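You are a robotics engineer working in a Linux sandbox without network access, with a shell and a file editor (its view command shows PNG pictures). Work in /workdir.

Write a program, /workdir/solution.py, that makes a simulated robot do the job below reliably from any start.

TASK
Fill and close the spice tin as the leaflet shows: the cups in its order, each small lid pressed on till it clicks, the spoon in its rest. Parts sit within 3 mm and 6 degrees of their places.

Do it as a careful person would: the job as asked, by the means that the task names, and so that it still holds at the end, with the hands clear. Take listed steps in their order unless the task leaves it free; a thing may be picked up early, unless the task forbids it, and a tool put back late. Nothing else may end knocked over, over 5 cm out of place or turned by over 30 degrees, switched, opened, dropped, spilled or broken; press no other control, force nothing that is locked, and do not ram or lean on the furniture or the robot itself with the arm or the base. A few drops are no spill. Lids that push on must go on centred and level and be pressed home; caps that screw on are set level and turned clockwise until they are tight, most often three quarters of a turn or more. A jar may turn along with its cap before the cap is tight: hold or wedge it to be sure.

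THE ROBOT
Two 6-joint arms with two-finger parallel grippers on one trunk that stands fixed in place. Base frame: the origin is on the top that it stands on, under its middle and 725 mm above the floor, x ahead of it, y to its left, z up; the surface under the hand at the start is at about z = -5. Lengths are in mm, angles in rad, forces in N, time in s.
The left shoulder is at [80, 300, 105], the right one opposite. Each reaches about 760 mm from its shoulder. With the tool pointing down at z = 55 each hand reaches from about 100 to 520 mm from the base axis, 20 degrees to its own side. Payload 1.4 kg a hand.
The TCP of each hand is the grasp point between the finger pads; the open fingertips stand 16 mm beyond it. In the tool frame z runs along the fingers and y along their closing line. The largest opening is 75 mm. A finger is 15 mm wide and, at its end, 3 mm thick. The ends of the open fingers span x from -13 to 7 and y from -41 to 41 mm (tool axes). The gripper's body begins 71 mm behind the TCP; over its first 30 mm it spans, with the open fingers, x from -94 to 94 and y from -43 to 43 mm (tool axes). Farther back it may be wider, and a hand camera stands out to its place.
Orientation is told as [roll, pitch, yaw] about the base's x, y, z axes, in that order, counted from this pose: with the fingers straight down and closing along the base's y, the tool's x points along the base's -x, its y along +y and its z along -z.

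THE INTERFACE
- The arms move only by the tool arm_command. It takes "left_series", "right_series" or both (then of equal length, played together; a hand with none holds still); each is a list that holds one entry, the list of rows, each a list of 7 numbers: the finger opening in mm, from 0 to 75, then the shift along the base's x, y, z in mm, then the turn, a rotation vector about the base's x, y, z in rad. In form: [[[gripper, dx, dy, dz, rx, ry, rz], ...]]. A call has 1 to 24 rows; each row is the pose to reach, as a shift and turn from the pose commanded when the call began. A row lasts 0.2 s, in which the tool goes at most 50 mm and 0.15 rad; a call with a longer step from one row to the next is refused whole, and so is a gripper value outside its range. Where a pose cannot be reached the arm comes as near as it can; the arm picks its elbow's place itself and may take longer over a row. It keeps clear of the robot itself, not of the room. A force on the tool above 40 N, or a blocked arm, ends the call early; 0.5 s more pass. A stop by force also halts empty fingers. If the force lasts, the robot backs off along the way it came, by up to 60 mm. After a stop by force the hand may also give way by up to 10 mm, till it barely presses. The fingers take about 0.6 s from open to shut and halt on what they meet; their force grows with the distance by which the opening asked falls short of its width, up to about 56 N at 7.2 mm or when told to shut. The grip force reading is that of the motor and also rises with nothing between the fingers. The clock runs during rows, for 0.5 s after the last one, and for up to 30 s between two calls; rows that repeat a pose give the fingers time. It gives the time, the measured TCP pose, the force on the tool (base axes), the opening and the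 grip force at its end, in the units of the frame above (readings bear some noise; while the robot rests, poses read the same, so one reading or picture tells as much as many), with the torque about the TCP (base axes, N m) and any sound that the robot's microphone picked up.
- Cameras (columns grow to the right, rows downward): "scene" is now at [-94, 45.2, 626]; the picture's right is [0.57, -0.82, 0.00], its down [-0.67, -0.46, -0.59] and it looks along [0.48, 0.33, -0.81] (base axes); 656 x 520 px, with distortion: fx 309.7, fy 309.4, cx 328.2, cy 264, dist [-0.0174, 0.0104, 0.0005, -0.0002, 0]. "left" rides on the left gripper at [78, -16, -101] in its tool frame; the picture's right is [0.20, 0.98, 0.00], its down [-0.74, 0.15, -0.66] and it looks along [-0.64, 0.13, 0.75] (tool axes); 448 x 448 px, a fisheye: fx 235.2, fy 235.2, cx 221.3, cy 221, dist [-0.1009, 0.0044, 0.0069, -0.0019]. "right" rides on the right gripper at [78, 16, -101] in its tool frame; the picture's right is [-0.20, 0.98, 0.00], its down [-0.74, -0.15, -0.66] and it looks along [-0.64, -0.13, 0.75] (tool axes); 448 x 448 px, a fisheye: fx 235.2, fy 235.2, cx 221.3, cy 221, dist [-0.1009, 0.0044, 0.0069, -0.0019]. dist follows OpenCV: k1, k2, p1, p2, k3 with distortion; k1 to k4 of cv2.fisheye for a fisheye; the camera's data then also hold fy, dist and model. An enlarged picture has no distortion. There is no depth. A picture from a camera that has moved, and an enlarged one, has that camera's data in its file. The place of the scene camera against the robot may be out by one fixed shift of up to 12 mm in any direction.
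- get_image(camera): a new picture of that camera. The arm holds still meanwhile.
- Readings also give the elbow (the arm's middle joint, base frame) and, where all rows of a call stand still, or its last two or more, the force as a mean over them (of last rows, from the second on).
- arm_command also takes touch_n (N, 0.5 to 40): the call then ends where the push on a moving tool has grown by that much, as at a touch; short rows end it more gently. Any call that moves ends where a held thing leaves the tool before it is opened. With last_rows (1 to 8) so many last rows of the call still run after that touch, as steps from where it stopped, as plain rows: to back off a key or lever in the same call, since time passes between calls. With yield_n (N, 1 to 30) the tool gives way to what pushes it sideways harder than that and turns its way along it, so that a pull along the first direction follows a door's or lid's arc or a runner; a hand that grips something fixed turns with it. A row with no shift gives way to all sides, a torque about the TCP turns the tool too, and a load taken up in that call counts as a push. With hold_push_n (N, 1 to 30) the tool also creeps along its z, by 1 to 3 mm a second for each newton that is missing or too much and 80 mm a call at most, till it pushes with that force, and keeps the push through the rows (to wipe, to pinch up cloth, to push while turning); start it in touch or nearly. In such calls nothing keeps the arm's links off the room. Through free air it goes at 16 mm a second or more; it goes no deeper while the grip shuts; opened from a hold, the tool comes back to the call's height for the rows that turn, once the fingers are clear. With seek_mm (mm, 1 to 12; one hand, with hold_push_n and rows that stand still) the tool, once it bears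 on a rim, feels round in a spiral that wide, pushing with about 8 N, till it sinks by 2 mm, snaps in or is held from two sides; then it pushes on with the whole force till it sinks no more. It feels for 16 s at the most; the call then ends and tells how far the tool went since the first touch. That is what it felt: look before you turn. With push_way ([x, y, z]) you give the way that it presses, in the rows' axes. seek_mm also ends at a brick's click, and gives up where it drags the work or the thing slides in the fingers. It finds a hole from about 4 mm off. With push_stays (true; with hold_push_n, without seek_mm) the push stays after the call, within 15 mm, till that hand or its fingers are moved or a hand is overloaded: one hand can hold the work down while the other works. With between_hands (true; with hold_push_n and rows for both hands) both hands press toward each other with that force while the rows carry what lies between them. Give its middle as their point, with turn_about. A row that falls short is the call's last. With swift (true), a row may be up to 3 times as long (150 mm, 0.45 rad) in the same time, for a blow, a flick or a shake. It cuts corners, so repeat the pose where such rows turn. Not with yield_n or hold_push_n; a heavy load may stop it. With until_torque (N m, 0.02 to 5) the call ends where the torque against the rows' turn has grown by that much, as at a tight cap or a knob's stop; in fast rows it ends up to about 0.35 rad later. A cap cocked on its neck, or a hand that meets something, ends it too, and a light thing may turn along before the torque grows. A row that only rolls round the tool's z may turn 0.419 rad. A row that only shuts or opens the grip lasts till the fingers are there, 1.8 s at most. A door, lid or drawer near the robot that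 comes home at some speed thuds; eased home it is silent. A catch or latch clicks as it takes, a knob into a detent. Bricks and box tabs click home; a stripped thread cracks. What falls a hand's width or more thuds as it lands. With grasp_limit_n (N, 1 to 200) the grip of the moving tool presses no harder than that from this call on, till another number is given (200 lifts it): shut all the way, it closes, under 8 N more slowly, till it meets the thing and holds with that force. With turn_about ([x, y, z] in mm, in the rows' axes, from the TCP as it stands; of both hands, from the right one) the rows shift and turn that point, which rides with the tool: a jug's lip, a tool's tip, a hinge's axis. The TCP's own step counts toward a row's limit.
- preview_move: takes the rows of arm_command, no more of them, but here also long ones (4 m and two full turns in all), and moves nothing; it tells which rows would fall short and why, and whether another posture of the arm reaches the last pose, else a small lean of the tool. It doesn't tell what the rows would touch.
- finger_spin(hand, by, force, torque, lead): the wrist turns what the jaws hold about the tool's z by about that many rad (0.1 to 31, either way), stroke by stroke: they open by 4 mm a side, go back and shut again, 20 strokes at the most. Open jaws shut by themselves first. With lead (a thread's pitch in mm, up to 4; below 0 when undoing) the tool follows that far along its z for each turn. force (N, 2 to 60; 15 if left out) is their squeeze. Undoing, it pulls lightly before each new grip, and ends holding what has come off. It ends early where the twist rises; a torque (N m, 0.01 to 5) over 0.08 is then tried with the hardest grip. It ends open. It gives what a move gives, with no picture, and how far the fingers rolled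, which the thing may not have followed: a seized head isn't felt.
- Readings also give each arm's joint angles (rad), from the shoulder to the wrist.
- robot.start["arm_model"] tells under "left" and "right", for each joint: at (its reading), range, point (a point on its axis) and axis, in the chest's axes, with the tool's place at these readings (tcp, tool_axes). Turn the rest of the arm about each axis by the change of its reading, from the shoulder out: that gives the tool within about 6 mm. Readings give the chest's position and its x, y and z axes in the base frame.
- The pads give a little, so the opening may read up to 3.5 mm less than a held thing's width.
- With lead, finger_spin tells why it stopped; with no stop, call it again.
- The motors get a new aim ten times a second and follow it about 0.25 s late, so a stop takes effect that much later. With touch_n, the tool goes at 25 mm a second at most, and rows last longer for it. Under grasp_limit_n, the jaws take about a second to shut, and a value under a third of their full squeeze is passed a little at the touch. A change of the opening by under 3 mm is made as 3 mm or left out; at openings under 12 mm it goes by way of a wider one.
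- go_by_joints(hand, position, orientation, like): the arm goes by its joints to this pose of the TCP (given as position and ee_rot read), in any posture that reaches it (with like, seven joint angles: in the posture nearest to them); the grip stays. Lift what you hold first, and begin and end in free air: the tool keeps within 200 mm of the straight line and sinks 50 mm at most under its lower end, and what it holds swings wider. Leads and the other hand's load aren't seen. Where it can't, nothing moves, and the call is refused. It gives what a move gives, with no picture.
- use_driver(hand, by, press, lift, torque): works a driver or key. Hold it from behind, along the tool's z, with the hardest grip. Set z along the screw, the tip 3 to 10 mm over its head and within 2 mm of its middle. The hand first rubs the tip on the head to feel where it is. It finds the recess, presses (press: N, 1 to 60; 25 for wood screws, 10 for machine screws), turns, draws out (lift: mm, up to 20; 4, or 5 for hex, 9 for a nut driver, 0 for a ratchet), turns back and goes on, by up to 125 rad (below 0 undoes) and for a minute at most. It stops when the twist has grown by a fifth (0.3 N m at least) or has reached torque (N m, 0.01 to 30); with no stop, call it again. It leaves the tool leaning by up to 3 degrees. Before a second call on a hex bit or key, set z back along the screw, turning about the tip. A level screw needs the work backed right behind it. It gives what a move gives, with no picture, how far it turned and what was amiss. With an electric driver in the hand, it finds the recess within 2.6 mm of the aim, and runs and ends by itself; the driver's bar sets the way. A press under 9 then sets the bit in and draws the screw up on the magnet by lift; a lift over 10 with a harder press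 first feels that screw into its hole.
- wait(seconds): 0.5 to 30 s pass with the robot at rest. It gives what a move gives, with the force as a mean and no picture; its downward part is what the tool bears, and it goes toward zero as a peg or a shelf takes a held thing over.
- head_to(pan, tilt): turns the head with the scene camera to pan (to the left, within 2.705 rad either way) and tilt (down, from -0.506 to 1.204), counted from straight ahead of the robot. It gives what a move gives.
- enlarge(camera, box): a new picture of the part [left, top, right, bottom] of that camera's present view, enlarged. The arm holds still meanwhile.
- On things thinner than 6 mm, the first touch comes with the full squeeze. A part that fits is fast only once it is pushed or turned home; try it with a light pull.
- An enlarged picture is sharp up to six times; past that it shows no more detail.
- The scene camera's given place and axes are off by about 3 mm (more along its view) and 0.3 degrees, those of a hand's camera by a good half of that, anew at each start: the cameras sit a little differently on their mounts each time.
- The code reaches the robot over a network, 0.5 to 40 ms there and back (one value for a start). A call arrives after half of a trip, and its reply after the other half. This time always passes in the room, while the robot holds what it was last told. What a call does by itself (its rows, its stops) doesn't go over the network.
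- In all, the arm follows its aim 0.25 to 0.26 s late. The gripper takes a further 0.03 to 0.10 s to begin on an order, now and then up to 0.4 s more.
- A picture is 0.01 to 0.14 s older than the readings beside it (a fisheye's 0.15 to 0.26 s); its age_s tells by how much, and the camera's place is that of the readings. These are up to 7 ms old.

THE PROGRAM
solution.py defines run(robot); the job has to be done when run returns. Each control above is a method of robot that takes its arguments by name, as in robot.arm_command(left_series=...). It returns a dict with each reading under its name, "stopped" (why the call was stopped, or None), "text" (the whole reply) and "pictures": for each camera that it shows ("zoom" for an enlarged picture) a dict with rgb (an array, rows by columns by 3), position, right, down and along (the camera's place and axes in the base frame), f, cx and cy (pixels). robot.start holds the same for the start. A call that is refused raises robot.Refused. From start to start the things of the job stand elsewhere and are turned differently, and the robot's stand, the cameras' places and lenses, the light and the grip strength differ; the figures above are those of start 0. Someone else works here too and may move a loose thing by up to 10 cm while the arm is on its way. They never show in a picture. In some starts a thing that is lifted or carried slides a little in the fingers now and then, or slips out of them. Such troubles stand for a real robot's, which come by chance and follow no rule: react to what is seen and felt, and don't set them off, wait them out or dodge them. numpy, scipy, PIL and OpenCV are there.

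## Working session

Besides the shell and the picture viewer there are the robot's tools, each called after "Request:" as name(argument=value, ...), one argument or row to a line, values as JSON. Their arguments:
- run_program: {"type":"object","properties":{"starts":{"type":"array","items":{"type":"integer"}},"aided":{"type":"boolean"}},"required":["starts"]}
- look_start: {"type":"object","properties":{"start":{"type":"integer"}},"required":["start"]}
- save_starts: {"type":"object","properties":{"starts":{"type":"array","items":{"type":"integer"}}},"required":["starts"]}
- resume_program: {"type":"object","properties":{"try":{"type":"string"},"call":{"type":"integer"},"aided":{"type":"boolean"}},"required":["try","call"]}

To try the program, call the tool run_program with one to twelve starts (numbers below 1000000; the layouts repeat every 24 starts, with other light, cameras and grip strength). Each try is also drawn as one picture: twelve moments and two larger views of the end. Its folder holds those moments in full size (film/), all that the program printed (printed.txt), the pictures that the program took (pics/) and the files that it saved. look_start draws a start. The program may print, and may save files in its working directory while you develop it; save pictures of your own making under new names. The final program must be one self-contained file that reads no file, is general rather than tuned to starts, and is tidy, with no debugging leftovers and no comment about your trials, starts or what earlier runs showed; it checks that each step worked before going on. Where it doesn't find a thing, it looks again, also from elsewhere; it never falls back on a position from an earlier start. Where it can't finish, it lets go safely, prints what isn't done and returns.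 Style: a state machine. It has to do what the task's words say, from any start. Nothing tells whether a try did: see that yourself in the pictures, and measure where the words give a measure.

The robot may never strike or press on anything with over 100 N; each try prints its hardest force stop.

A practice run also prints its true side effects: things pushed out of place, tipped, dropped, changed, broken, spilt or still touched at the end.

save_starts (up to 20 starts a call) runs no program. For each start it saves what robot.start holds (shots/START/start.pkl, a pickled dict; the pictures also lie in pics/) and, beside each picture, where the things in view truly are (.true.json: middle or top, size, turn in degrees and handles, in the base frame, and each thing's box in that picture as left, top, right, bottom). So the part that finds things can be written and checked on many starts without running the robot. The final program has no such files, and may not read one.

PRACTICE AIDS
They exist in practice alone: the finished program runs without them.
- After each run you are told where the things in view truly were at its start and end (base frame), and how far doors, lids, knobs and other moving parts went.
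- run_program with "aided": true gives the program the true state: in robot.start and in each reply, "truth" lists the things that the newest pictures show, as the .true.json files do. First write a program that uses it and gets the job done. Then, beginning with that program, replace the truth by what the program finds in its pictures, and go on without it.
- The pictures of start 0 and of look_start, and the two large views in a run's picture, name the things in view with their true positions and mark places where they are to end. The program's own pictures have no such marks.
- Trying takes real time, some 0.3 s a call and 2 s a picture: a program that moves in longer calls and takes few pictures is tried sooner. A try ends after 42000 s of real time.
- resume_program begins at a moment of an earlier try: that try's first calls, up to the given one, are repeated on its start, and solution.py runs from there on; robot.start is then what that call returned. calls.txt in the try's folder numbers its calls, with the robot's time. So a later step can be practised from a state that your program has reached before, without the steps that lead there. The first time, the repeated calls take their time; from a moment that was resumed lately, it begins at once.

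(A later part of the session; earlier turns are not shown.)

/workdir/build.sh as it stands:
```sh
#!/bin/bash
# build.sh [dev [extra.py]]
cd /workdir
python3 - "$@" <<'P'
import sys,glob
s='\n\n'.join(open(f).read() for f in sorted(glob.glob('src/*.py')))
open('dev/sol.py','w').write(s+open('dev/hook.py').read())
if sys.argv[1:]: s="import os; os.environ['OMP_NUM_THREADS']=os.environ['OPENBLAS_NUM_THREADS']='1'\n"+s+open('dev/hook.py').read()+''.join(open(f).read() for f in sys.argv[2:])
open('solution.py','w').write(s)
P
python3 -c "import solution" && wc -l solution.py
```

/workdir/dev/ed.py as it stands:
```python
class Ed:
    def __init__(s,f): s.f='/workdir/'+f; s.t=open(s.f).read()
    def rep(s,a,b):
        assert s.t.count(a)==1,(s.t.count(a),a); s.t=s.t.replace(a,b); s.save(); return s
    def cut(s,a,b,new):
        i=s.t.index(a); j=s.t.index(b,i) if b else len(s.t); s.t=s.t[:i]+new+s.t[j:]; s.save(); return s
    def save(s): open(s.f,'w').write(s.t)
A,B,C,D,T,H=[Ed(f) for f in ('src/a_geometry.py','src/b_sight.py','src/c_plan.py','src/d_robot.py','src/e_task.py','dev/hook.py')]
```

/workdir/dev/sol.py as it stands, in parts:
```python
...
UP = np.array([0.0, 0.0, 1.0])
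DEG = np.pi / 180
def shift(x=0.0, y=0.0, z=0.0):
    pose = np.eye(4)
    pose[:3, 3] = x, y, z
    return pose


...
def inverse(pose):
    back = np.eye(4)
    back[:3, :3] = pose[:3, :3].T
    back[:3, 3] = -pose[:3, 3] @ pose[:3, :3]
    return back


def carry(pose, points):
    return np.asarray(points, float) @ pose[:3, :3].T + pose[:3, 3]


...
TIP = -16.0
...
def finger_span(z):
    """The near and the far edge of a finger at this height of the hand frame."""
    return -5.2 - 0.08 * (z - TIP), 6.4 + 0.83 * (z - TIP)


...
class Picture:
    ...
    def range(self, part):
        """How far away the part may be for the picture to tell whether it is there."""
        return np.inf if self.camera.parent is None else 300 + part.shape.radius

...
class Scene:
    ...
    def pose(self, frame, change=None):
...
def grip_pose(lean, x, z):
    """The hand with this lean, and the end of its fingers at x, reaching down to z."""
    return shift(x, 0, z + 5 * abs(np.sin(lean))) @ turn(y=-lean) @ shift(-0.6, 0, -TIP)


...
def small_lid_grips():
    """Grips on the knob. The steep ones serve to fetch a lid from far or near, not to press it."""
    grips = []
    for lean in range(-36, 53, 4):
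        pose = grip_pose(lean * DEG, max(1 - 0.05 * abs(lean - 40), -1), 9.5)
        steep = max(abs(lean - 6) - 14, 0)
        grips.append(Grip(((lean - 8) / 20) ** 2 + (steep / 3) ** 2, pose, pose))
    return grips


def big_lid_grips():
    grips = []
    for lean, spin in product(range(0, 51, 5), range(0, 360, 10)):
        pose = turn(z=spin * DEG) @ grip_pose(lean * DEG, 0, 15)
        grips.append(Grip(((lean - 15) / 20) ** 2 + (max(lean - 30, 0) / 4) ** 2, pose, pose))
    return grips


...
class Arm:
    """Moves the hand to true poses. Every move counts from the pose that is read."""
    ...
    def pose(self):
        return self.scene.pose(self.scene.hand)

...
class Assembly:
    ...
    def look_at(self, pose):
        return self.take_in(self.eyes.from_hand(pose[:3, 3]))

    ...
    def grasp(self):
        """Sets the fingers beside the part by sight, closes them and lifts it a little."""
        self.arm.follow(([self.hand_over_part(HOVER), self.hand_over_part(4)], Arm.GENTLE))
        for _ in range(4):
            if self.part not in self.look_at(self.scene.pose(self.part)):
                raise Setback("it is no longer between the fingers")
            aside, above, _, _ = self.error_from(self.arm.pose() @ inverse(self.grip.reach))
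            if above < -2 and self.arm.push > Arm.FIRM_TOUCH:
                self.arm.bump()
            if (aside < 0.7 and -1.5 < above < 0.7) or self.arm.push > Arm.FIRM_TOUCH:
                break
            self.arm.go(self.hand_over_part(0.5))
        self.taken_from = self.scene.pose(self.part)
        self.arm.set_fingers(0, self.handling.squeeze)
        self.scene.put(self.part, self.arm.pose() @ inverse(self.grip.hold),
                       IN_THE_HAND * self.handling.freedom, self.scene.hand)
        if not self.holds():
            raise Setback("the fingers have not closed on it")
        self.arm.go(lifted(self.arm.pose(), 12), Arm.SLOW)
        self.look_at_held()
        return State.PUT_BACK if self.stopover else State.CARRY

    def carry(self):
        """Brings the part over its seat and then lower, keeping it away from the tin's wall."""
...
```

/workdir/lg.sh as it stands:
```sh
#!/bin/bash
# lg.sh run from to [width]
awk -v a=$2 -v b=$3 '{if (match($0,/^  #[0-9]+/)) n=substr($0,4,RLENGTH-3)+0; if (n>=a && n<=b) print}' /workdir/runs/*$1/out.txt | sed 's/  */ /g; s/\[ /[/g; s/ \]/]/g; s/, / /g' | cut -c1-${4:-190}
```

```bash
cd /workdir; python3 dev/ev.py 032; ./lg.sh 032_start34 150 230 220
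```

```text
== 032_start101 The tin is filled and closed.
 snap [10, 11, 13, 13, 10, 15, 17] maxF {'PRESS': '17@448'} miss 0
 check 0.4/0.8/0 0.9/0.3/0 0.5/0.9/0 0.7/0.6/0 0.9/-1.9/1 0.4/0.4/0 0.7/0.6/0 0.3/0.1/0 1.2/-0.4/0 0.2/0.4/0 1.2/-0.5/0 0.3/-0.0/0 0.2/0.0/0 0.3/0.0/0 1.2/-0.2/0 1.0/0.4/1
 slide:gap 4:2.7 4:3.9 4:3.5 4:3.8 10:3.5 0:2.8
   @243 slid CARRY lid of the salt cup [-1.  -0.   0.4 -0.2 -2.7  0.1]
 true 1.0 0.2 0.9 0.5 0.9 0.5 0.8 big 1.0 0 spoon (-1-0.8j) 0.0
== 032_start102 The tin is filled and closed.
 snap [15, 13, 13, 8, 12, 12, 13] maxF {'PRESS': '15@267'} miss 0
 check 0.6/0.7/0 0.7/0.4/0 0.6/0.4/0 0.6/0.4/0 0.5/0.6/0 0.8/0.6/0 0.5/0.4/0 0.8/0.2/0 0.1/-0.0/0 0.1/0.0/0 0.0/0.0/0 0.3/-0.0/0 0.2/0.2/0 0.3/0.1/0 0.5/-0.2/0 0.6/0.2/0
 slide:gap 4:5.2 7:4.7 7:3.0 10:4.7 10:4.5 13:4.1 0:2.8
   @72 CARRY, mustard cup: a move ended early: stopped in row 6 (left hand): the held thing left the tool; the comman
   @187 CARRY, cumin cup: a move ended early: stopped in row 1 (left hand): the held thing left the tool; the commande
 true 1.4 1.4 1.6 0.6 0.4 0.9 1.3 big 0.0 1 spoon (-1.2+0.4j) 0.0
== 032_start19 The tin is filled and closed.
 snap [13, 11, 17, 15, 9, 12, 12] maxF {'PRESS': '17@335'} miss 0
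 check 1.1/0.6/0 0.5/-0.3/0 0.6/0.8/0 0.3/0.5/0 0.6/0.4/0 0.8/0.2/0 1.0/0.6/0 0.3/0.1/0 0.4/-0.0/0 0.5/-0.1/0 1.4/-0.1/0 1.3/-0.2/0 0.4/0.1/0 0.1/0.3/0 0.9/-0.3/1 1.4/1.0/1
 slide:gap 4:3.9 4:5.0 7:4.7 7:3.5 10:3.4 0:1.9
   @70 CARRY, mustard cup: a move ended early: stopped in row 7 (right hand): the held thing left the tool; the comma
   @506 GRASP, lid of the fennel cup: the fingers have not closed on it
 true 1.0 1.1 0.9 1.6 0.9 0.6 1.4 big 1.0 0 spoon (-0.6-1.7j) 0.0
== 032_start34 Not done: rock salt cup, cumin cup, fennel cup, lid of the s
 snap [] maxF {} miss 3
 check 0.4/0.7/0 0.6/-0.2/0 0.4/1.3/1 0.8/0.9/0
 slide:gap 4:4.6 13:5.6 10:5.6
   @132 slid CARRY turmeric cup [-1.1 -0.1 -3.6 -0.1  2.1  0.1]
   @164 heard: thud', 'stopped in row 21 (left hand): the held thing left the tool; the commanded pose is now the']
   @164 CARRY, rock salt cup: a move ended early: stopped in row 21 (left hand): the held thing left the tool; the com
   @165 heard: thud']
   @218 APPROACH, rock salt cup: no grip reaches both it and its seat
   @411 GRASP, rock salt cup: it is no longer between the fingers
   @494 SURVEY, rock salt cup: the arm does not get there
   @688 GRASP, rock salt cup: it is no longer between the fingers
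 true 1.4 0.9 0.5 1.3 414.8 188.1 293.5 big 318.7 0 spoon (-50.2+703.8j) -270.0
== 032_start43 The tin is filled and closed.
 snap [12, 15, 10, 16, 13, 12, 9] maxF {'SET_D': '15@632', 'PRESS': '16@372'} miss 2
 check 0.7/0.7/0 0.3/-0.7/0 1.1/1.1/1 0.6/0.3/0 1.1/0.8/0 1.0/0.2/0 0.7/0.6/1 0.3/0.1/0 0.7/0.1/0 1.5/-0.4/0 0.3/0.1/0 1.0/-0.1/0 0.5/0.2/0 0.2/0.3/0 0.3/-0.2/1 0.9/1.0/1
 slide:gap 4:3.6 4:4.1 7:5.2 7:3.2 7:3.4 0:0.8
 true 1.0 1.5 0.6 0.6 2.1 2.0 1.4 big 0.0 -1 spoon (-0.6-2.6j) 1.0
== 032_start63 The tin is filled and closed.
 snap [15, 10, 16, 13, 12, 14, 17] maxF {'SET_D': '16@467', 'PRESS': '17@432'} miss 0
 check 0.6/0.6/0 2.0/0.2/0 0.8/0.9/1 1.0/0.8/0 1.4/-1.7/1 0.2/0.4/0 1.2/0.6/0 1.3/-0.2/0 0.1/0.1/0 0.1/0.1/0 0.2/-0.3/1 0.2/-0.1/0 0.3/0.2/0 0.4/-0.2/0 0.9/-0.0/0 0.8/0.1/1
 slide:gap 4:4.1 4:3.2 7:2.5 10:4.4 10:4.3 0:3.7
 true 0.0 1.0 1.0 1.0 0.0 1.4 1.0 big 1.4 0 spoon 1j 0.0
 #150 t229 9r g62 [1.3 -0.7 48.3 0. 0. -0.] p [-284.6 589.3 139.9] F [-0.9 0.4 -0.3] o 62.3 
CHECK turmeric cup cpu39
 #151 L T:82 c0:94 c2:94 c6:93 c5:89 seat[-0.6 0.6 0.9 -0.2 -0.1 0.]
CHOOSE cpu39
APPROACH rock salt cup cpu39
 #152 t240 22r g75 [684.6 -154.2 -15. -2.5 4. -149.2] p [399.7 437.1 124.2] F [2.2 -0.2 0.1] o 75.0 
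 #153 t245 22r g75 [-407.9 -311.8 -6.1 2.9 -1.7 -162.7] p [-9.5 123.9 119.8] F [0.8 -0.4 1.8] o 75.0 
 #154 t249 18r g75 [-206.7 187.4 -23.4 -2.3 -1.1 -92.8] p [-213.3 310.4 96.1] F [-0.8 -0.6 0.8] o 75.0 
 #155 L T:90 c1:90 c3:82 c4:99 hand[-20.8 0.6 -29.7 -0.3 -0.1 -0.5]
 plan lean 36 tip [2.5 -0. 26.6] open 75.0 yaw 104 skew 0
GRASP rock salt cup cpu46
 #156 t251 5r g75 [-1.7 0.4 -32.5 0. 0. -0.6] p [-216.1 310.5 63.5] F [0.1 -0.8 0.8] o 75.0 
 #157 L T:94 c1:83 c3:89 c4:98 hand[-2.2 -1.2 -3.3 0.3 -0.1 0.1]
 #158 t252 3r g75 [1.1 0.5 -3.5 0.1 0.2 0.3] p [-215.0 310.6 59.8] F [-1.5 -0.7 0.8] o 75.0 
 #159 L T:95 c1:86 c3:88 c4:99 hand[0.2 -0.2 -0.1 -0.2 -0.1 -0.]
 #160 t255 5r g0 [0. 0. 0. 0. 0. 0.] p [-214.9 310.6 59.7] F [-0.7 -0.5 1.8] o 56.6 
 #161 t256 5r g0 [0.3 0. 12.1 -0. 0. 0.] p [-214.3 310.7 70.6] F [-0.1 0.6 -1.7] o 56.6 
 #162 L T:95 c1:82 c4:99 c3:89 seat[29.2 -297. 6.8 -0.2 -0. 19.9] hand[-0. 0.3 -0.1 -0. 0.1 0.]
CARRY rock salt cup cpu46
 #163 t262 22r g0 [340.3 -197.1 62.5 1.9 0.1 122.4] p [124.8 113.4 133.0] F [-1.7 0.8 -2.5] o 56.4 
 #164 t266 22r g0 [48.3 560.6 4.7 0.3 -0.9 151.2] p [236.3 639.9 137.3] F [-1.4 -1.3 0.1] o 44.9 ['heard: thud' 'stopped in row 21 (left hand): the held thing left the tool; the commanded pose is now the']
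CARRY rock salt cup: a move ended early: stopped in row 21 (left hand): the held thing left the tool; the commanded pose is now the measured one
 aim cost 3.9 yaw 84 slide 10 gap 5.6 own 256 margin 0.13
RECOVER rock salt cup cpu46
 #165 t267 2r g62 [0. 0. 0. 0. 0. 0.] p [236.3 639.7 137.1] F [-0.6 -0.1 0.3] o 61.9 ['heard: thud']
 #166 t270 9r g62 [0.3 -1. 47.9 -0. -0. -0.] p [235.3 638.7 184.9] F [-1.0 -2.1 -0.9] o 61.9 
SEEK rock salt cup cpu46
 #167 L 
 #168 S 
SURVEY rock salt cup cpu47
 #169 t274 15r g62 [-101.8 -33.6 -39.1 -20.3 18.4 68.1] p [136.4 605.8 147.0] F [0.5 -0.2 1.0] o 61.9 
 #170 S T:81 c0:93 c1:95 c2:79 c5:85 c6:90 l0:100 l1:100 l2:99 l4:97 l5:100 B:90 
 #171 S T:95 c5:96 l0:100 l1:100 l2:99 l3:100 l4:98 l5:100 l6:100 B:92 
 #172 S T:91 c2:82 c5:88 c6:98 l0:100 l1:100 l2:100 l3:99 l4:98 l5:100 l6:99 B:92 
 #173 S l0:100 l1:99 l2:99 l3:99 l4:100 l5:100 l6:99 B:93 
 #174 S l1:99 l2:99 l3:99 l5:100 l6:99 B:93 
 #175 S T:71 c0:90 c1:94 c2:72 c4:95 c5:78 c6:91 
 #176 S T:79 c0:83 c1:92 c2:81 c4:96 c5:70 c6:85 S:95 
 #177 S T:74 c1:91 c4:94 S:93 
 #178 L 
 #179 t285 17r g62 [-453.6 6.9 8.1 9.5 2.7 65.] p [-318.3 614.1 153.5] F [2.2 -1.4 -1.4] o 61.9 
 #180 S T:78 c0:90 c1:94 c2:79 c5:81 c6:85 
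 #181 S T:95 c5:91 
 #182 S T:89 c2:84 c5:87 c6:95 
 #183 S 
 #184 S 
 #185 S T:67 c0:86 c1:95 c2:68 c4:93 c6:85 c5:59 
 #186 S T:78 c0:83 c1:92 c2:81 c4:96 c6:81 S:94 c5:63 
 #187 S T:67 c1:93 c4:94 S:95 
 #188 L c5:98 T:93 B:94 l4:100 
 #189 t295 18r g62 [135.9 85.6 -28.2 -1.1 5. -95.2] p [-182.9 697.4 123.9] F [-1.8 2.5 0.6] o 61.9 
 #190 S T:72 c0:83 c1:95 c2:73 c5:82 c6:91 l0:100 l1:88 l2:96 l4:99 B:89 
 #191 S T:84 c5:88 l0:100 l2:98 l4:100 B:92 
 #192 S T:82 c2:82 c5:88 c6:98 l0:100 l1:90 l2:99 l4:100 B:94 
 #193 S l0:100 l1:94 l2:94 l4:100 B:94 
 #194 S l2:99 B:93 
 #195 S T:70 c0:79 c1:95 c2:71 c4:95 c5:78 c6:89 
 #196 S T:82 c0:76 c1:91 c2:82 c4:96 c5:76 c6:84 S:95 
 #197 S T:68 c1:93 c4:95 S:95 
 #198 L l0:100 l1:98 l2:100 l3:97 l4:100 
 #199 t306 15r g62 [-21.1 48.1 7.3 3.8 -4.9 74.7] p [-203.6 747.4 133.9] F [1.6 -3.3 -1.0] o 61.9 
 #200 S T:74 c0:91 c1:95 c2:77 c5:82 c6:91 l0:100 l1:100 l2:99 l4:98 B:91 
 #201 S T:91 c5:94 l0:100 l1:100 l2:99 l3:100 l4:99 l5:87 B:93 
 #202 S T:88 c2:77 c5:90 c6:97 l0:100 l1:100 l2:100 l3:100 l4:98 l5:89 B:92 
 #203 S l0:100 l1:100 l2:99 l3:100 l4:100 l5:87 B:92 
 #204 S l1:100 l2:99 l3:100 l5:86 B:93 
 #205 S T:72 c0:80 c1:94 c2:71 c4:94 c5:79 c6:90 
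 #206 S T:86 c0:77 c1:91 c2:81 c4:97 c5:73 c6:84 S:94 
 #207 S T:80 c1:92 c4:95 S:95 
 #208 L l1:100 l2:100 l3:91 l4:100 l5:99 B:89 
 #209 t316 15r g62 [-12.7 -41.6 -5.9 5.3 -0.8 74.3] p [-215.6 703.9 128.7] F [1.3 -1.6 0.6] o 61.9 
 #210 S T:71 c0:88 c1:94 c2:75 c5:77 c6:91 l0:100 l1:99 l2:97 l4:98 B:90 
 #211 S T:88 c5:89 l0:100 l1:100 l2:100 l4:99 B:87 
 #212 S T:89 c2:85 c5:90 c6:97 l0:100 l1:100 l2:100 l4:99 l5:100 B:86 
 #213 S l0:100 l1:98 l2:100 l4:100 l5:100 B:86 
 #214 S l1:98 l2:100 B:87 
 #215 S T:73 c0:80 c1:95 c2:70 c4:95 c5:78 c6:90 
 #216 S T:88 c0:74 c1:91 c2:77 c4:96 c5:73 c6:84 S:95 
 #217 S T:75 c1:91 c4:95 S:95 
 #218 L T:81 c0:81 c2:87 c5:73 c6:84 l4:100 B:89 
 #218 search 0.4s c3[-440.7 798.9 15.3 -175.9]
 colours [29. 2. 8.] [47. 10. 22.] [74. -0. 11.] [69. 12. 18.] [62. -14. 39.] [67. 12. 61.] [46. 47. 37.] arm [0.1 0.5 1.1 2.5 0.4 -2.4 7.7 0.7 -9.6 -0.2 -0.6 0. 0.1 1.2 1.1] seat [2.1 0.5 1.1 0.2 0.1 0.2]
CHOOSE cpu80
APPROACH rock salt cup cpu80
APPROACH rock salt cup: no grip reaches both it and its seat
RECOVER rock salt cup cpu103
 #219 t347 2r g66 [0. 0. 0. 0. 0. 0.] p [-216.0 703.9 126.8] F [-1.0 2.6 1.6] o 65.8 
 #220 t348 6r g66 [0.4 -0.5 11.1 -0. -0. 0.] p [-215.4 703.7 137.7] F [-0.7 2.5 0.3] o 65.8 
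SEEK rock salt cup cpu103
 #221 L T:73 c0:81 c2:82 c5:72 c6:71 l0:99 l1:100 l2:100 l4:96 B:93 
 #221 search 0.6s c3[-440.5 784.9 14.7 -175.7]
 #222 S T:78 c0:88 c2:76 c5:87 c6:91 l0:100 l1:99 l2:96 l4:99 l5:100 l6:100 B:84 MISS c3 
SURVEY rock salt cup cpu105
 #223 t355 21r g66 [351.2 -100. 8.9 -15.8 -7.9 -118.4] p [134.4 603.7 146.0] F [-0.5 2.1 0.9] o 65.8 
 #224 S T:81 c0:94 c1:95 c2:75 c5:85 c6:91 l0:100 l1:99 l2:99 l4:97 l5:100 B:90 
 #225 S T:97 c5:96 l0:100 l1:100 l2:99 l3:99 l4:98 l5:100 l6:99 B:91 
 #226 S T:90 c2:83 c5:88 c6:97 l0:100 l1:100 l2:100 l3:99 l4:98 l5:100 l6:99 B:92 
 #227 S l0:100 l1:99 l2:99 l3:99 l4:100 l5:100 l6:99 B:92 
 #228 S l1:99 l2:99 l3:99 l5:99 l6:99 B:93 
 #229 S T:71 c0:89 c1:95 c2:68 c4:95 c5:78 c6:90 
 #230 S T:79 c0:84 c1:92 c2:80 c4:96 c5:70 c6:85 S:94 
```

View /workdir/runs/032_start34/film.png

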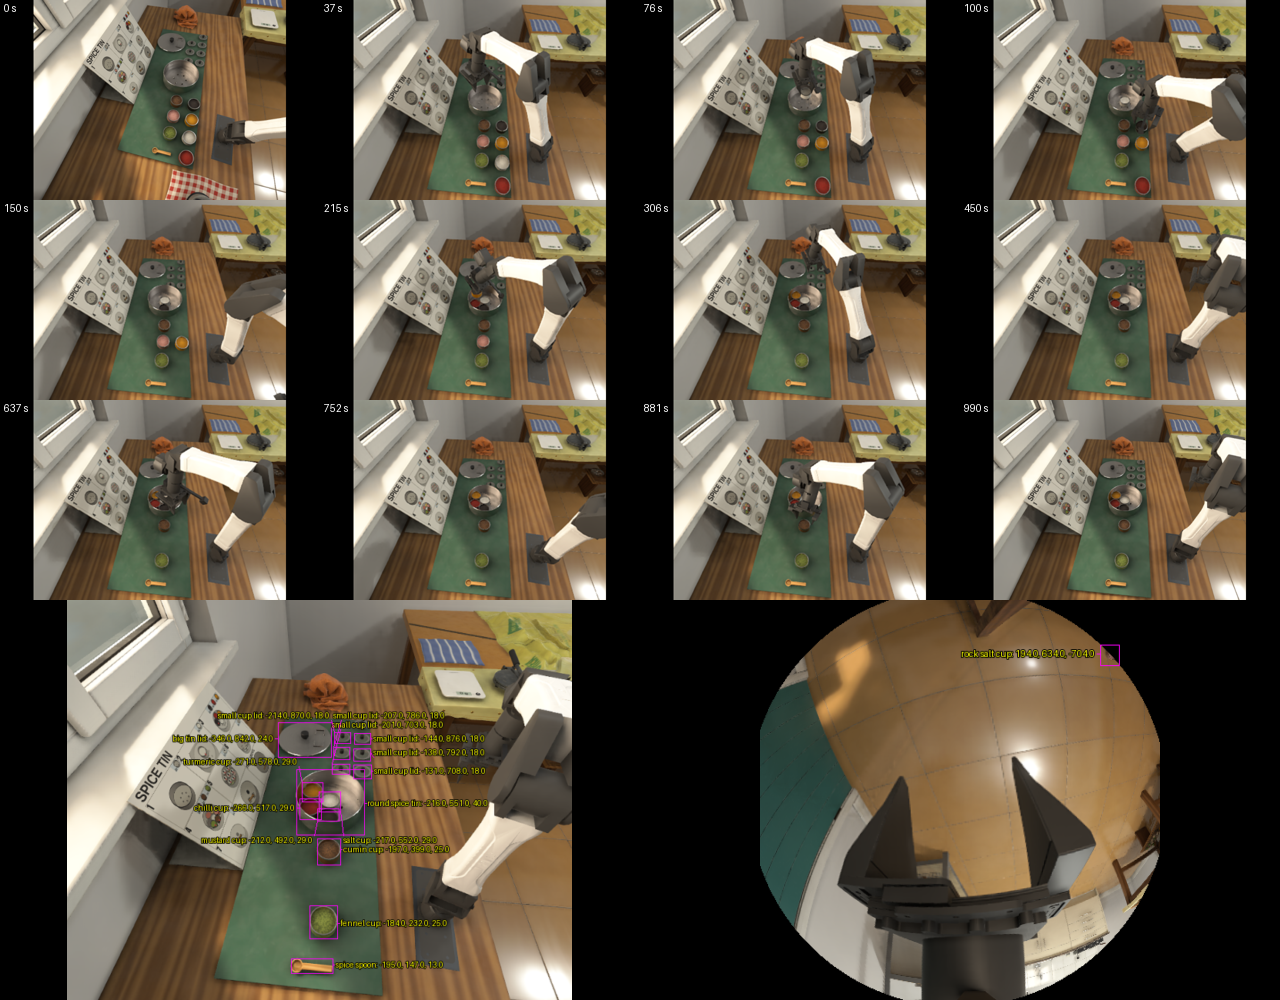

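```bash
cd /workdir; ./lg.sh 032_start19 498 530 200; echo ------; ./lg.sh 032_start43 600 640 200
```

```text
 #498 R l6:89 hand[-1.1 1.2 -3.4 -0.1 0.2 0.1]
 #499 t630 3r g40 [0.3 -1.7 -2.8 0.2 0.1 -0.] p [583.1 -668.5 39.7] F [-2.0 2.4 -1.5] o 40.0 
 #500 R l6:72 hand[1.6 0.4 -0.2 -0.2 0. 0.2]
 #501 t631 3r g40 [0.7 -1. 1.4 0.2 -0.1 0.] p [584.7 -670.2 42.6] F [-4.4 2.8 -0.3] o 40.0 
 #502 R l6:76 hand[-1.8 0.9 -0.9 0.1 0.3 -0.]
 #503 t632 3r g40 [-1.3 -0.3 -1.4 0.1 0.3 -0.] p [583.0 -669.5 38.9] F [2.8 -2.2 -0.5] o 40.0 
 #504 R l6:83 hand[2.6 1.3 0.7 -0. -0.3 0.]
 #505 t634 3r g40 [0.3 -1.8 2.8 -0.2 -0.3 -0.] p [583.6 -672.1 44.2] F [-3.6 2.3 -1.1] o 40.0 
 #506 t636 3r g0 [0. -0. 0. -0. 0. -0.] p [583.8 -672.3 43.7] F [-2.7 2.7 0.2] o 0.0 
GRASP lid of the fennel cup: the fingers have not closed on it
RECOVER lid of the fennel cup cpu115
 #507 t637 2r g24 [0. -0. 0. -0. 0. -0.] p [582.6 -671.5 40.6] F [4.3 -2.2 0.3] o 24.0 
 #508 t639 9r g24 [-15.4 11.3 47.7 0. 0. 0.] p [569.5 -660.9 88.0] F [4.0 -2.7 0.2] o 24.0 
SEEK lid of the fennel cup cpu115
 #509 R 
 #509 search 0.4s l6[611. 676.9 0.6 -36.1]
 #510 S T:92 l3:96 l5:99 l6:96 B:93 hand[-9.3 -0.7 -54.9 0.3 -0.1 0.4]
CHOOSE cpu116
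APPROACH lid of the fennel cup cpu116
 #511 t643 11r g40 [10.6 -5.9 -11.7 -2.2 -3.4 -0.4] p [577.6 -666.2 79.3] F [0.2 -0.3 1.1] o 40.0 
 #512 R l6:94 hand[-17.8 -3.1 -39.7 -0.2 -0.4 -0.]
 plan lean 44 tip [0.4 -0. 12.6] open 40 yaw 34 skew 0
 stopover [342.4 98.2 0. 0. 0. -36.]
GRASP lid of the fennel cup cpu117
 #513 t645 6r g40 [12.3 -4.9 -36.7 -0.1 -0.4 0.2] p [590.5 -672.1 41.7] F [-3.3 1.9 -0.3] o 40.0 
 #514 R l6:84 hand[-1.3 -2.4 -3. -0.3 -0.1 -0.4]
 #515 t646 3r g40 [2.2 1.4 -2.5 -0.1 -0.1 0.5] p [592.5 -670.8 39.2] F [-1.1 -0.3 0.6] o 40.0 
 #516 R l6:84 hand[-0. -0.5 -0.2 -0.2 0.1 -0.4]
 #517 t648 3r g0 [0. -0. 0. -0. 0. -0.] p [593.6 -670.6 40.1] F [2.5 -2.5 1.4] o 11.8 
 #518 t650 5r g0 [-3.9 2.8 11.9 0. 0. 0.] p [590.0 -667.7 49.1] F [3.2 -2.3 0.2] o 11.8 
 #519 R l6:90 seat[229. 375.5 -24.6 0.6 -0.4 -34.4] hand[-1.2 0.2 -0.2 0.1 0.2 -0.1]
PUT_BACK lid of the fennel cup cpu117
 #520 t655 22r g0 [-203.9 547.5 90.7 0.9 1.1 61.4] p [385.0 -120.3 142.4] F [2.8 0.5 0.7] o 11.8 
 #521 t658 10r g0 [-55.5 27.9 -92.5 0.1 0.1 8.2] p [328.9 -91.9 49.4] F [-0.2 -0.5 1.3] o 11.8 
 #522 t659 5r g0 [2.3 -1.6 -12.5 0.3 -0.2 -0.1] p [332.1 -92.5 37.6] F [-0.9 0.3 2.1] o 11.8 
 #523 t660 2r g24 [0. -0. 0. -0. 0. -0.] p [331.8 -93.2 36.6] F [0.7 1.0 -0.4] o 23.8 
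 #524 t663 9r g24 [0.6 0. 47.9 -0. 0. -0.] p [333.4 -93.2 84.3] F [0.1 -0.1 -0.8] o 23.8 
SEEK lid of the fennel cup cpu117
 #525 R T:92 l6:95 hand[-34.2 -0.7 -32.8 0.2 -0.1 -0.5]
 #526 S l6:89 S:96 hand[-34.3 -0.8 -32.3 0.2 0.1 -0.4]
CHOOSE cpu117
APPROACH lid of the fennel cup cpu117
 #527 t667 14r g40 [5.9 5.7 -16.1 -21.4 28.8 0.5] p [338.2 -88.0 69.7] F [-0.4 0.1 0.3] o 39.8 
 #528 R l6:95 hand[-4.4 -0.6 -37.9 -0. 0.1 0.1]
 plan lean 8 tip [-1.2 0. 10.1] open 40 yaw -36 skew 0
GRASP lid of the fennel cup cpu118
 #529 t668 5r g40 [0.3 1.2 -34.2 -0. 0.1 -0.1] p [339.2 -87.4 35.5] F [-0.6 -1.4 0.8] o 39.8 
 #530 R l6:98 hand[-0.9 -0.6 -3.9 -0.1 0.1 0.]
------
 #600 S T:74 l2:90 l6:84 B:94 seat[0.2 -0.5 18.2 -0. -0.3 -0.2] hand[0.1 0.1 -0.4 -0.1 0.2 0.7]
 #601 t719 4r g0 [-0.1 -0.5 -8.3 -0. 0.3 -0.2] p [431.8 -284.7 108.9] F [1.8 0.0 -1.5] o 26.9 
 #602 R B:80 seat[-0.7 -0.2 10.5 0. -0.1 -0.2] hand[0.1 0.1 -0.5 -0.1 0.2 0.7]
 #603 S T:77 B:93 seat[-0.7 -0.4 10.5 -0. -0.2 -0.1] hand[0.1 0.1 -0.5 -0.1 0.2 0.7]
 #604 t721 3r g0 [0.8 -0.4 -0.5 -0. 0.2 -0.1] p [433.0 -285.7 107.8] F [-2.1 -0.1 -3.0] o 26.9 
 #605 R B:80 seat[0.5 0.5 9.7 -0. 0.3 0.1] hand[0. 0.1 -0.5 -0.1 0.2 0.7]
 #606 S T:77 B:93 seat[0.5 -0.5 9.7 -0. 0.1 0.1] hand[0. 0.1 -0.5 -0. 0.2 0.6]
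SET_DOWN big lid cpu129
 #607 t723 6r g0 [-0.7 -0.5 -14.6 -0.1 -0.1 0.1] p [432.4 -286.4 97.1] F [2.3 1.1 7.7] o 26.9 
 #608 R B:77 seat[-0.1 0.6 -1.1 -0.1 0. 0.1] hand[0. 0.1 -0.5 -0.1 0.2 0.7]
 #609 S B:94 seat[0.4 -0. -0.5 -0.2 -0.1 0.2] hand[0. 0.1 -0.5 -0.1 0.1 0.7]
RELEASE big lid cpu129
 #610 t724 2r g40 [0. -0. 0. -0. 0. -0.] p [432.9 -286.6 95.9] F [1.0 -0.9 0.2] o 39.7 
 #611 t727 9r g40 [0.6 0.1 48. 0. -0. 0.] p [434.7 -285.6 144.2] F [-0.1 -0.4 0.7] o 39.7 
CHECK big lid cpu129
 #612 R B:82 seat[0.2 -0.2 -0.2 -0.2 -0.5 -0.2]
CHOOSE cpu130
APPROACH spoon cpu130
 #613 t735 20r g60 [-240.4 342.5 -80.6 -1.2 10.6 30.6] p [195.0 55.8 63.0] F [-0.5 -0.3 0.6] o 59.8 
 #614 R S:91 hand[-2.7 -1.2 -35.1 0.1 0. 0.3]
 plan lean 5 tip [-32.6 0. 2.4] open 60 yaw -37 skew 0
GRASP spoon cpu133
 #615 t737 5r g60 [-0.9 1.4 -31.1 -0. 0. -0.3] p [193.4 56.1 31.5] F [-0.9 0.9 1.2] o 59.8 
 #616 R S:79 hand[0.5 -1.1 -4.2 0. 0. -0.1]
 #617 t738 3r g60 [-0. 1.5 -3.6 -0. 0. 0.1] p [193.7 57.6 28.4] F [-0.8 -1.5 0.6] o 59.8 
 #618 R S:80 hand[-0.4 -0.2 -1. -0.1 -0.1 -0.2]
 #619 t742 4r g0 [0. -0. 0. -0. 0. -0.] p [193.3 57.9 28.1] F [0.3 -0.1 0.6] o 11.2 
 #620 t744 5r g0 [0.2 -0. 12. -0. -0. -0.] p [193.7 58.6 38.4] F [0.2 -0.2 -1.1] o 11.2 
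 #621 R S:76 seat[-186.5 -403.5 -57.3 0.3 0.7 -90.4] hand[-0.6 -0.1 0.5 -0.1 0.4 0.1]
CARRY spoon cpu134
 #622 t749 22r g0 [199.2 -366.5 90.5 0.1 -0.6 -90.4] p [392.2 -308.7 128.7] F [1.7 -1.0 0.9] o 11.2 
 #623 R B:87 S:90 seat[1.5 -4.7 36.6 -0.6 0. -0.1] hand[-0.7 -0.3 1.1 -0.2 0.8 0.3]
 #624 t751 7r g0 [0.4 0.3 -22.8 -0.6 -0.1 -0.2] p [392.7 -307.1 108.6] F [-0.4 -0.3 0.9] o 11.2 
 #625 R B:89 S:95 seat[1.8 -6.1 17.1 -0.4 -0.1 0.3] hand[-0.9 -0.4 1.8 -0.4 1.3 0.4]
 aim cost 11.7 yaw 53 slide 0 gap 0.8 own 205 margin 0.27
ALIGN spoon cpu134
 #626 t752 4r g0 [-2.1 -6.3 -9.2 -0.5 0.2 0.3] p [391.1 -313.9 99.6] F [0.0 0.3 0.5] o 11.2 
 #627 R B:90 S:87 seat[-0.1 -1.2 8.4 -0.6 0.1 0.4] hand[-1.1 -0.4 2.4 -0.5 1.7 0.5]
 #628 t754 3r g0 [-0.1 -1.2 -0.7 -0.6 -0.1 0.4] p [390.8 -315.0 97.7] F [2.5 0.1 0.1] o 11.2 
 #629 R B:91 S:95 seat[-0.1 0.4 6.8 -0.3 0.1 -0.2] hand[-1.2 -0.5 2.7 -0.6 2.1 0.5]
SET_DOWN spoon cpu134
 #630 t755 5r g0 [0.1 0.6 -8.1 -0.3 -0.1 -0.2] p [390.3 -314.4 92.9] F [2.0 -0.4 8.7] o 11.2 
 #631 R B:91 S:93 seat[-0.8 -0.4 2.7 -0.6 -0.2 -0.4] hand[-2.1 -0.4 3.1 -0.7 2.4 0.4]
 #632 t757 4r g0 [1. -0.1 -4. -0.5 0.2 -0.4] p [390.8 -313.9 92.0] F [-1.6 -0.9 14.7] o 11.2 
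 #633 R B:88 S:85 seat[-0.5 0. 3.4 -0.3 0.1 -0.3] hand[-1.5 -0.5 3.8 -0.8 2.8 0.4]
RELEASE spoon cpu135
 #634 t758 2r g19 [0. -0. 0. -0. 0. -0.] p [390.5 -313.8 88.6] F [0.3 -0.5 6.7] o 19.2 
 #635 t760 9r g19 [0.6 0.1 48. 0. -0. 0.] p [391.7 -313.6 133.1] F [-0.1 0.1 -0.5] o 19.2 
CHECK spoon cpu135
 #636 R B:80 S:88 seat[0.2 0.9 1. -1.1 0. -0.3]
CHOOSE cpu135
WITHDRAW spoon cpu135
 #637 t764 15r g19 [-266.8 -278.9 8.6 -2.3 1.5 -21.7] p [125.4 -592.7 143.3] F [0.8 -1.0 0.6] o 19.2 
 colours [21. 1. 2.] [42. 8. 16.] [76. -0. 5.] [63. 14. 54.] [68. 14. 13.] [61. -14. 32.] [33. 36. 25.] arm [-0.1 0.2 -0.1 3.1 -1.2 2.3 12.2 10.9 -11.3 -0.1 -0.9 0. 0.4 0.5 -0.2] seat [0.7 0.3 3.6 -0.
The tin is filled and closed.
```

```bash
cd /workdir; cat > dev/t43.py <<'E'
import re,glob,numpy as np
rows=[]
for f in glob.glob('runs/0[23][1-9]_start*/out.txt'):
    prev=None; state=''
    for l in open(f):
        if l[0].isupper() and 'cpu' in l: state=l.split()[0]; k=0
        m=re.match(r'\s+#(\d+) t\S+ (\d+)r g\S+ \[(.*?)\] p \[(.*?)\]',l)
        if m:
            c=np.array(m[3].split(),float); p=np.array(m[4].split(','),float); k+=1
            if prev is not None and state in('GRASP','ALIGN') and 0.5<np.linalg.norm(c[:3])<6 and int(m[2])==3:
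                r=np.hypot(p[0]-60,abs(p[1])-300 if 'start19' in f or 'start43' in f else p[1]-300)
                rows.append((state=='ALIGN',k,r,*c[:3],*(p-prev)))
            prev=p
a=np.array(rows)
for lo,hi in((0,250),(250,350),(350,450),(450,550),(550,800)):
    for s0,s1 in((0.5,1.5),(1.5,3),(3,6)):
        n=np.linalg.norm(a[:,3:6],axis=1)
        b=a[(a[:,2]>lo)&(a[:,2]<hi)&(n>s0)&(n<s1)]
        if len(b)<2: continue
        c,d=b[:,3:6],b[:,6:9]
        g=(c*d).sum()/(c*c).sum()
        print(lo,hi,s0,s1,len(b),'gain %.2f'%g,'per axis',((c*d).sum(0)/(c*c).sum(0)).round(2),'resid',(d-g*c).std(0).round(2))
E
python3 dev/t43.py; for f in runs/032*/out.txt; do awk '/^[A-Z_]+ .*cpu/{if(s!="")c[s" "n]++; s=($1=="GRASP"||$1=="ALIGN")?$1:""; n=0} /#[0-9]+ [LR] /{n++} END{for(k in c)printf "%s:%d  ",k,c[k]; print ""}' $f; done
```

```text
0 250 0.5 1.5 380 gain 1.02 per axis [1.02 1.07 0.92] resid [0.49 0.48 0.46]
0 250 1.5 3 185 gain 1.01 per axis [1.02 1.02 1.01] resid [0.57 0.54 0.52]
0 250 3 6 151 gain 1.05 per axis [1.01 0.99 1.06] resid [0.54 0.57 0.61]
250 350 0.5 1.5 338 gain 0.95 per axis [0.99 0.99 0.82] resid [0.5  0.5  0.52]
250 350 1.5 3 202 gain 1.05 per axis [1.06 0.98 1.08] resid [0.52 0.56 0.63]
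250 350 3 6 189 gain 1.07 per axis [0.9  1.13 1.08] resid [0.59 0.55 0.65]
350 450 0.5 1.5 176 gain 0.94 per axis [1.   0.97 0.87] resid [0.5  0.51 0.71]
350 450 1.5 3 124 gain 1.08 per axis [1.03 1.07 1.09] resid [0.53 0.58 0.77]
350 450 3 6 171 gain 1.08 per axis [1.13 1.17 1.08] resid [0.52 0.49 0.7 ]
450 550 0.5 1.5 67 gain 1.08 per axis [0.97 1.03 1.21] resid [0.61 0.63 1.01]
450 550 1.5 3 68 gain 1.18 per axis [1.15 1.21 1.18] resid [0.46 0.62 0.92]
450 550 3 6 76 gain 1.05 per axis [0.94 1.14 1.04] resid [0.5  0.58 0.97]
550 800 0.5 1.5 14 gain 0.86 per axis [1.32 0.88 0.3 ] resid [0.53 0.6  1.41]
550 800 1.5 3 25 gain 1.21 per axis [1.18 1.15 1.26] resid [0.6  0.6  1.41]
550 800 3 6 32 gain 0.89 per axis [1.07 1.06 0.85] resid [0.75 0.87 1.59]
ALIGN 4:2  ALIGN 7:1  ALIGN 8:1  GRASP 3:4  GRASP 4:6  GRASP 5:7  ALIGN 1:2  ALIGN 2:3  ALIGN 3:7  
ALIGN 4:2  ALIGN 5:1  GRASP 3:11  GRASP 4:4  GRASP 5:4  ALIGN 1:4  ALIGN 2:3  ALIGN 3:6  
ALIGN 4:5  ALIGN 6:1  GRASP 3:7  GRASP 4:8  GRASP 5:7  ALIGN 1:2  ALIGN 2:4  ALIGN 3:4  
ALIGN 4:1  ALIGN 5:1  GRASP 1:2  GRASP 3:4  GRASP 5:1  ALIGN 2:1  ALIGN 3:1  
ALIGN 5:2  ALIGN 6:2  ALIGN 7:1  GRASP 3:7  GRASP 4:5  GRASP 5:8  ALIGN 2:6  ALIGN 3:5  
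ALIGN 4:2  GRASP 3:6  GRASP 4:5  GRASP 5:6  ALIGN 1:5  ALIGN 2:4  ALIGN 3:5  
```

```bash
cd /workdir/dev; cat > t44.py <<'E'
from sol import *
def contact(pose,z0,z1):
    wall=np.outer(np.arange(z0,z1,0.1),UP)
    across,_,high=carry(inverse(pose),wall).T
    near,far=finger_span(high)
    return 0.1*((across>near)&(across<far)&(high>TIP)).sum()
for name,z,z0,z1,leans in(('small',9.5,9,19.2,range(-36,53,8)),('big',15,19,31,range(0,51,10))):
  for lean in leans:
    sc={x:min(contact(shift(dx,0,dz)@grip_pose(lean*DEG,x,z),z0,z1) for dx in(-2.5,0,2.5) for dz in(0,2.5)) for x in np.arange(-6,7,1)}
    print(name,lean,'now',max(1-0.05*abs(lean-40),-1),' '.join(f'{x}:{v:.1f}' for x,v in sc.items()))
E
OMP_NUM_THREADS=1 python3 t44.py
```

```text
small -36 now -1 -6:6.6 -5:6.0 -4:5.3 -3:4.6 -2:3.8 -1:3.1 0:2.4 1:1.7 2:0.4 3:0.0 4:0.0 5:0.0 6:0.0
small -28 now -1 -6:6.1 -5:6.1 -4:5.6 -3:5.1 -2:4.5 -1:4.0 0:3.5 1:2.9 2:1.8 3:0.0 4:0.0 5:0.0 6:0.0
small -20 now -1 -6:5.6 -5:6.2 -4:6.0 -3:5.6 -2:5.3 -1:4.9 0:4.5 1:4.2 2:3.8 3:0.0 4:0.0 5:0.0 6:0.0
small -12 now -1 -6:5.1 -5:5.9 -4:6.4 -3:6.2 -2:6.0 -1:5.8 0:5.6 1:5.4 2:5.2 3:1.3 4:0.0 5:0.0 6:0.0
small -4 now -1 -6:4.4 -5:5.4 -4:6.5 -3:6.8 -2:6.8 -1:6.7 0:6.6 1:6.6 2:6.5 3:6.4 4:0.0 5:0.0 6:0.0
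small 4 now -0.8 -6:2.6 -5:4.0 -4:5.4 -3:6.4 -2:6.5 -1:6.6 0:6.6 1:6.7 2:6.8 3:6.8 4:2.5 5:0.0 6:0.0
small 12 now -0.40000000000000013 -6:0.0 -5:1.4 -4:3.3 -3:4.9 -2:5.2 -1:5.4 0:5.6 1:5.8 2:6.0 3:6.2 4:4.5 5:1.2 6:0.0
small 20 now 0.0 -6:0.0 -5:0.0 -4:0.5 -3:3.3 -2:3.8 -1:4.2 0:4.5 1:4.9 2:5.3 3:5.6 4:5.1 5:2.9 6:0.8
small 28 now 0.3999999999999999 -6:0.0 -5:0.0 -4:0.0 -3:0.2 -2:2.4 -1:2.9 0:3.5 1:4.0 2:4.5 3:5.1 4:5.4 5:3.8 6:2.2
small 36 now 0.8 -6:0.0 -5:0.0 -4:0.0 -3:0.0 -2:0.9 -1:1.7 0:2.4 1:3.1 2:3.8 3:4.6 4:5.3 5:4.3 6:3.2
small 44 now 0.8 -6:0.0 -5:0.0 -4:0.0 -3:0.0 -2:0.0 -1:0.3 0:1.3 1:2.2 2:3.2 3:4.2 4:5.1 5:4.8 6:3.9
small 52 now 0.3999999999999999 -6:0.0 -5:0.0 -4:0.0 -3:0.0 -2:0.0 -1:0.0 0:0.0 1:1.3 2:2.6 3:3.8 4:5.1 5:5.2 6:4.5
big 0 now -1.0 -6:10.2 -5:11.4 -4:12.0 -3:12.0 -2:12.0 -1:12.0 0:12.0 1:12.0 2:12.0 3:12.0 4:4.7 5:0.0 6:0.0
big 10 now -0.5 -6:6.7 -5:8.4 -4:10.2 -3:11.6 -2:11.8 -1:12.0 0:12.0 1:12.0 2:12.0 3:12.0 4:10.6 5:6.7 6:2.9
big 20 now 0.0 -6:1.2 -5:4.0 -4:6.8 -3:9.6 -2:10.1 -1:10.5 0:10.8 1:11.2 2:11.6 3:11.9 4:11.4 5:9.2 6:7.1
big 30 now 0.5 -6:0.0 -5:0.0 -4:0.0 -3:5.3 -2:8.4 -1:8.9 0:9.5 1:10.1 2:10.7 3:11.2 4:11.7 5:10.3 6:8.8
big 40 now 1.0 -6:0.0 -5:0.0 -4:0.0 -3:0.0 -2:0.0 -1:7.3 0:8.1 1:9.0 2:9.8 3:10.7 4:11.5 5:10.9 6:9.8
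big 50 now 0.5 -6:0.0 -5:0.0 -4:0.0 -3:0.0 -2:0.0 -1:1.5 0:6.6 1:7.8 2:9.0 3:10.2 4:11.4 5:11.4 6:10.7
```

```bash
cd /workdir; for f in runs/0{14,17,18,19,20,21,24,31,32}_start*/out.txt; do grep -H -B0 "^  #.*left the tool" $f | sed -E 's/runs\///; s/\/out.txt//; s/ F \[[^]]*\]//; s/; the commanded.*//' | cut -c1-210; done; grep -h "left the tool" runs/025*/printed.txt | cut -c1-120; ls -d runs/0{18,19,20,21,24,25,31,32}_start* | wc -l
```

```text
014_start0:  #120 t146 16r g0 [ 43.6 132.1  66.1   1.    1.4  48.9] p [168.4, 211.5, 86.3] o 0.0 stopped in row 4 (left hand): the held thing left the tool
017_start0:  #513 t641 22r g0 [ 56.  299.5  62.5  -1.5   0.7 121. ] p [187.2, 61.6, 112.7] o 0.0 ['stops so far: 5, the hardest at 52 N', 'stopped in row 8 (left hand): the held thing left the tool
020_start30:  #70 t108 16r g0 [  98.  -111.9   66.     2.4   -5.5   48.2] p [191.3, 503.6, 119.6] o 47.1 ['stopped in row 6 (left hand): the held thing left the tool
021_start30:  #153 t252 17r g0 [ -19.  -291.1   62.1    0.6   -4.1   14.3] p [296.3, 584.0, 131.6] o 36.6 ['stopped in row 6 (left hand): the held thing left the tool
021_start53:  #216 t312 21r g0 [ -56.7 -280.2   65.8   -1.7   -1.9  -86.6] p [287.0, 650.7, 124.8] o 28.4 ['stopped in row 5 (left hand): the held thing left the tool
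024_start80:  #480 t629 20r g0 [-121.2 -166.9   -0.7   -2.4    0.5  -50. ] p [249.1, 523.6, 47.3] o 0.0 ['stopped in row 17 (left hand): the held thing left the tool
032_start102:  #72 t99 18r g0 [  97.3 -112.1   68.7    2.3   -6.    62.5] p [191.5, 505.9, 119.6] o 45.4 ['stopped in row 6 (left hand): the held thing left the tool
--
032_start102:  #187 t279 14r g0 [ -58.2 -174.9   65.3   -0.7   -0.2  -25.9] p [283.8, 500.2, 62.7] o 48.5 ['stopped in row 1 (left hand): the held thing left the tool
032_start19:  #70 t100 18r g0 [129.9 -29.5  65.9   2.   -0.3 -64.1] p [290.3, -212.9, 114.2] o 41.4 ['stopped in row 7 (right hand): the held thing left the tool
032_start34:  #164 t266 22r g0 [ 48.3 560.6   4.7   0.3  -0.9 151.2] p [236.3, 639.9, 137.3] o 44.9 ['heard: thud', 'stopped in row 21 (left hand): the held thing left the tool
CARRY, fennel cup: a move ended early: stopped in row 11 (left hand): the held thing left the tool; the commanded pose i
57
```

```bash
cd /workdir/dev; cat > e45.py <<'E'
from ed import *
C.rep("grip_pose(lean * DEG, max(1 - 0.05 * abs(lean - 40), -1), 9.5)","grip_pose(lean * DEG, np.clip(lean / 8 - 1.3, -5, 4), 9.5)")
C.rep("@ grip_pose(lean * DEG, 0, 15)","@ grip_pose(lean * DEG, max(lean - 20, 0) / 8, 15)")
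T.rep("""        for _ in range(4):
            if self.part not in self.look_at(self.scene.pose(self.part)):""","""        for leeway in np.linspace(1, 2, 8):
            if self.part not in self.look_at(self.scene.pose(self.part)):""")
T.rep("""            if (aside < 0.7 and -1.5 < above < 0.7) or self.arm.push > Arm.FIRM_TOUCH:
                break""","""            in_place = aside < 0.7 * leeway and abs(above + 0.4) < 1.1 * leeway
            if in_place or self.arm.push > Arm.FIRM_TOUCH:
                break""")
E
python3 e45.py; cd ..; ./build.sh dev
```

```text
1918 solution.py
```

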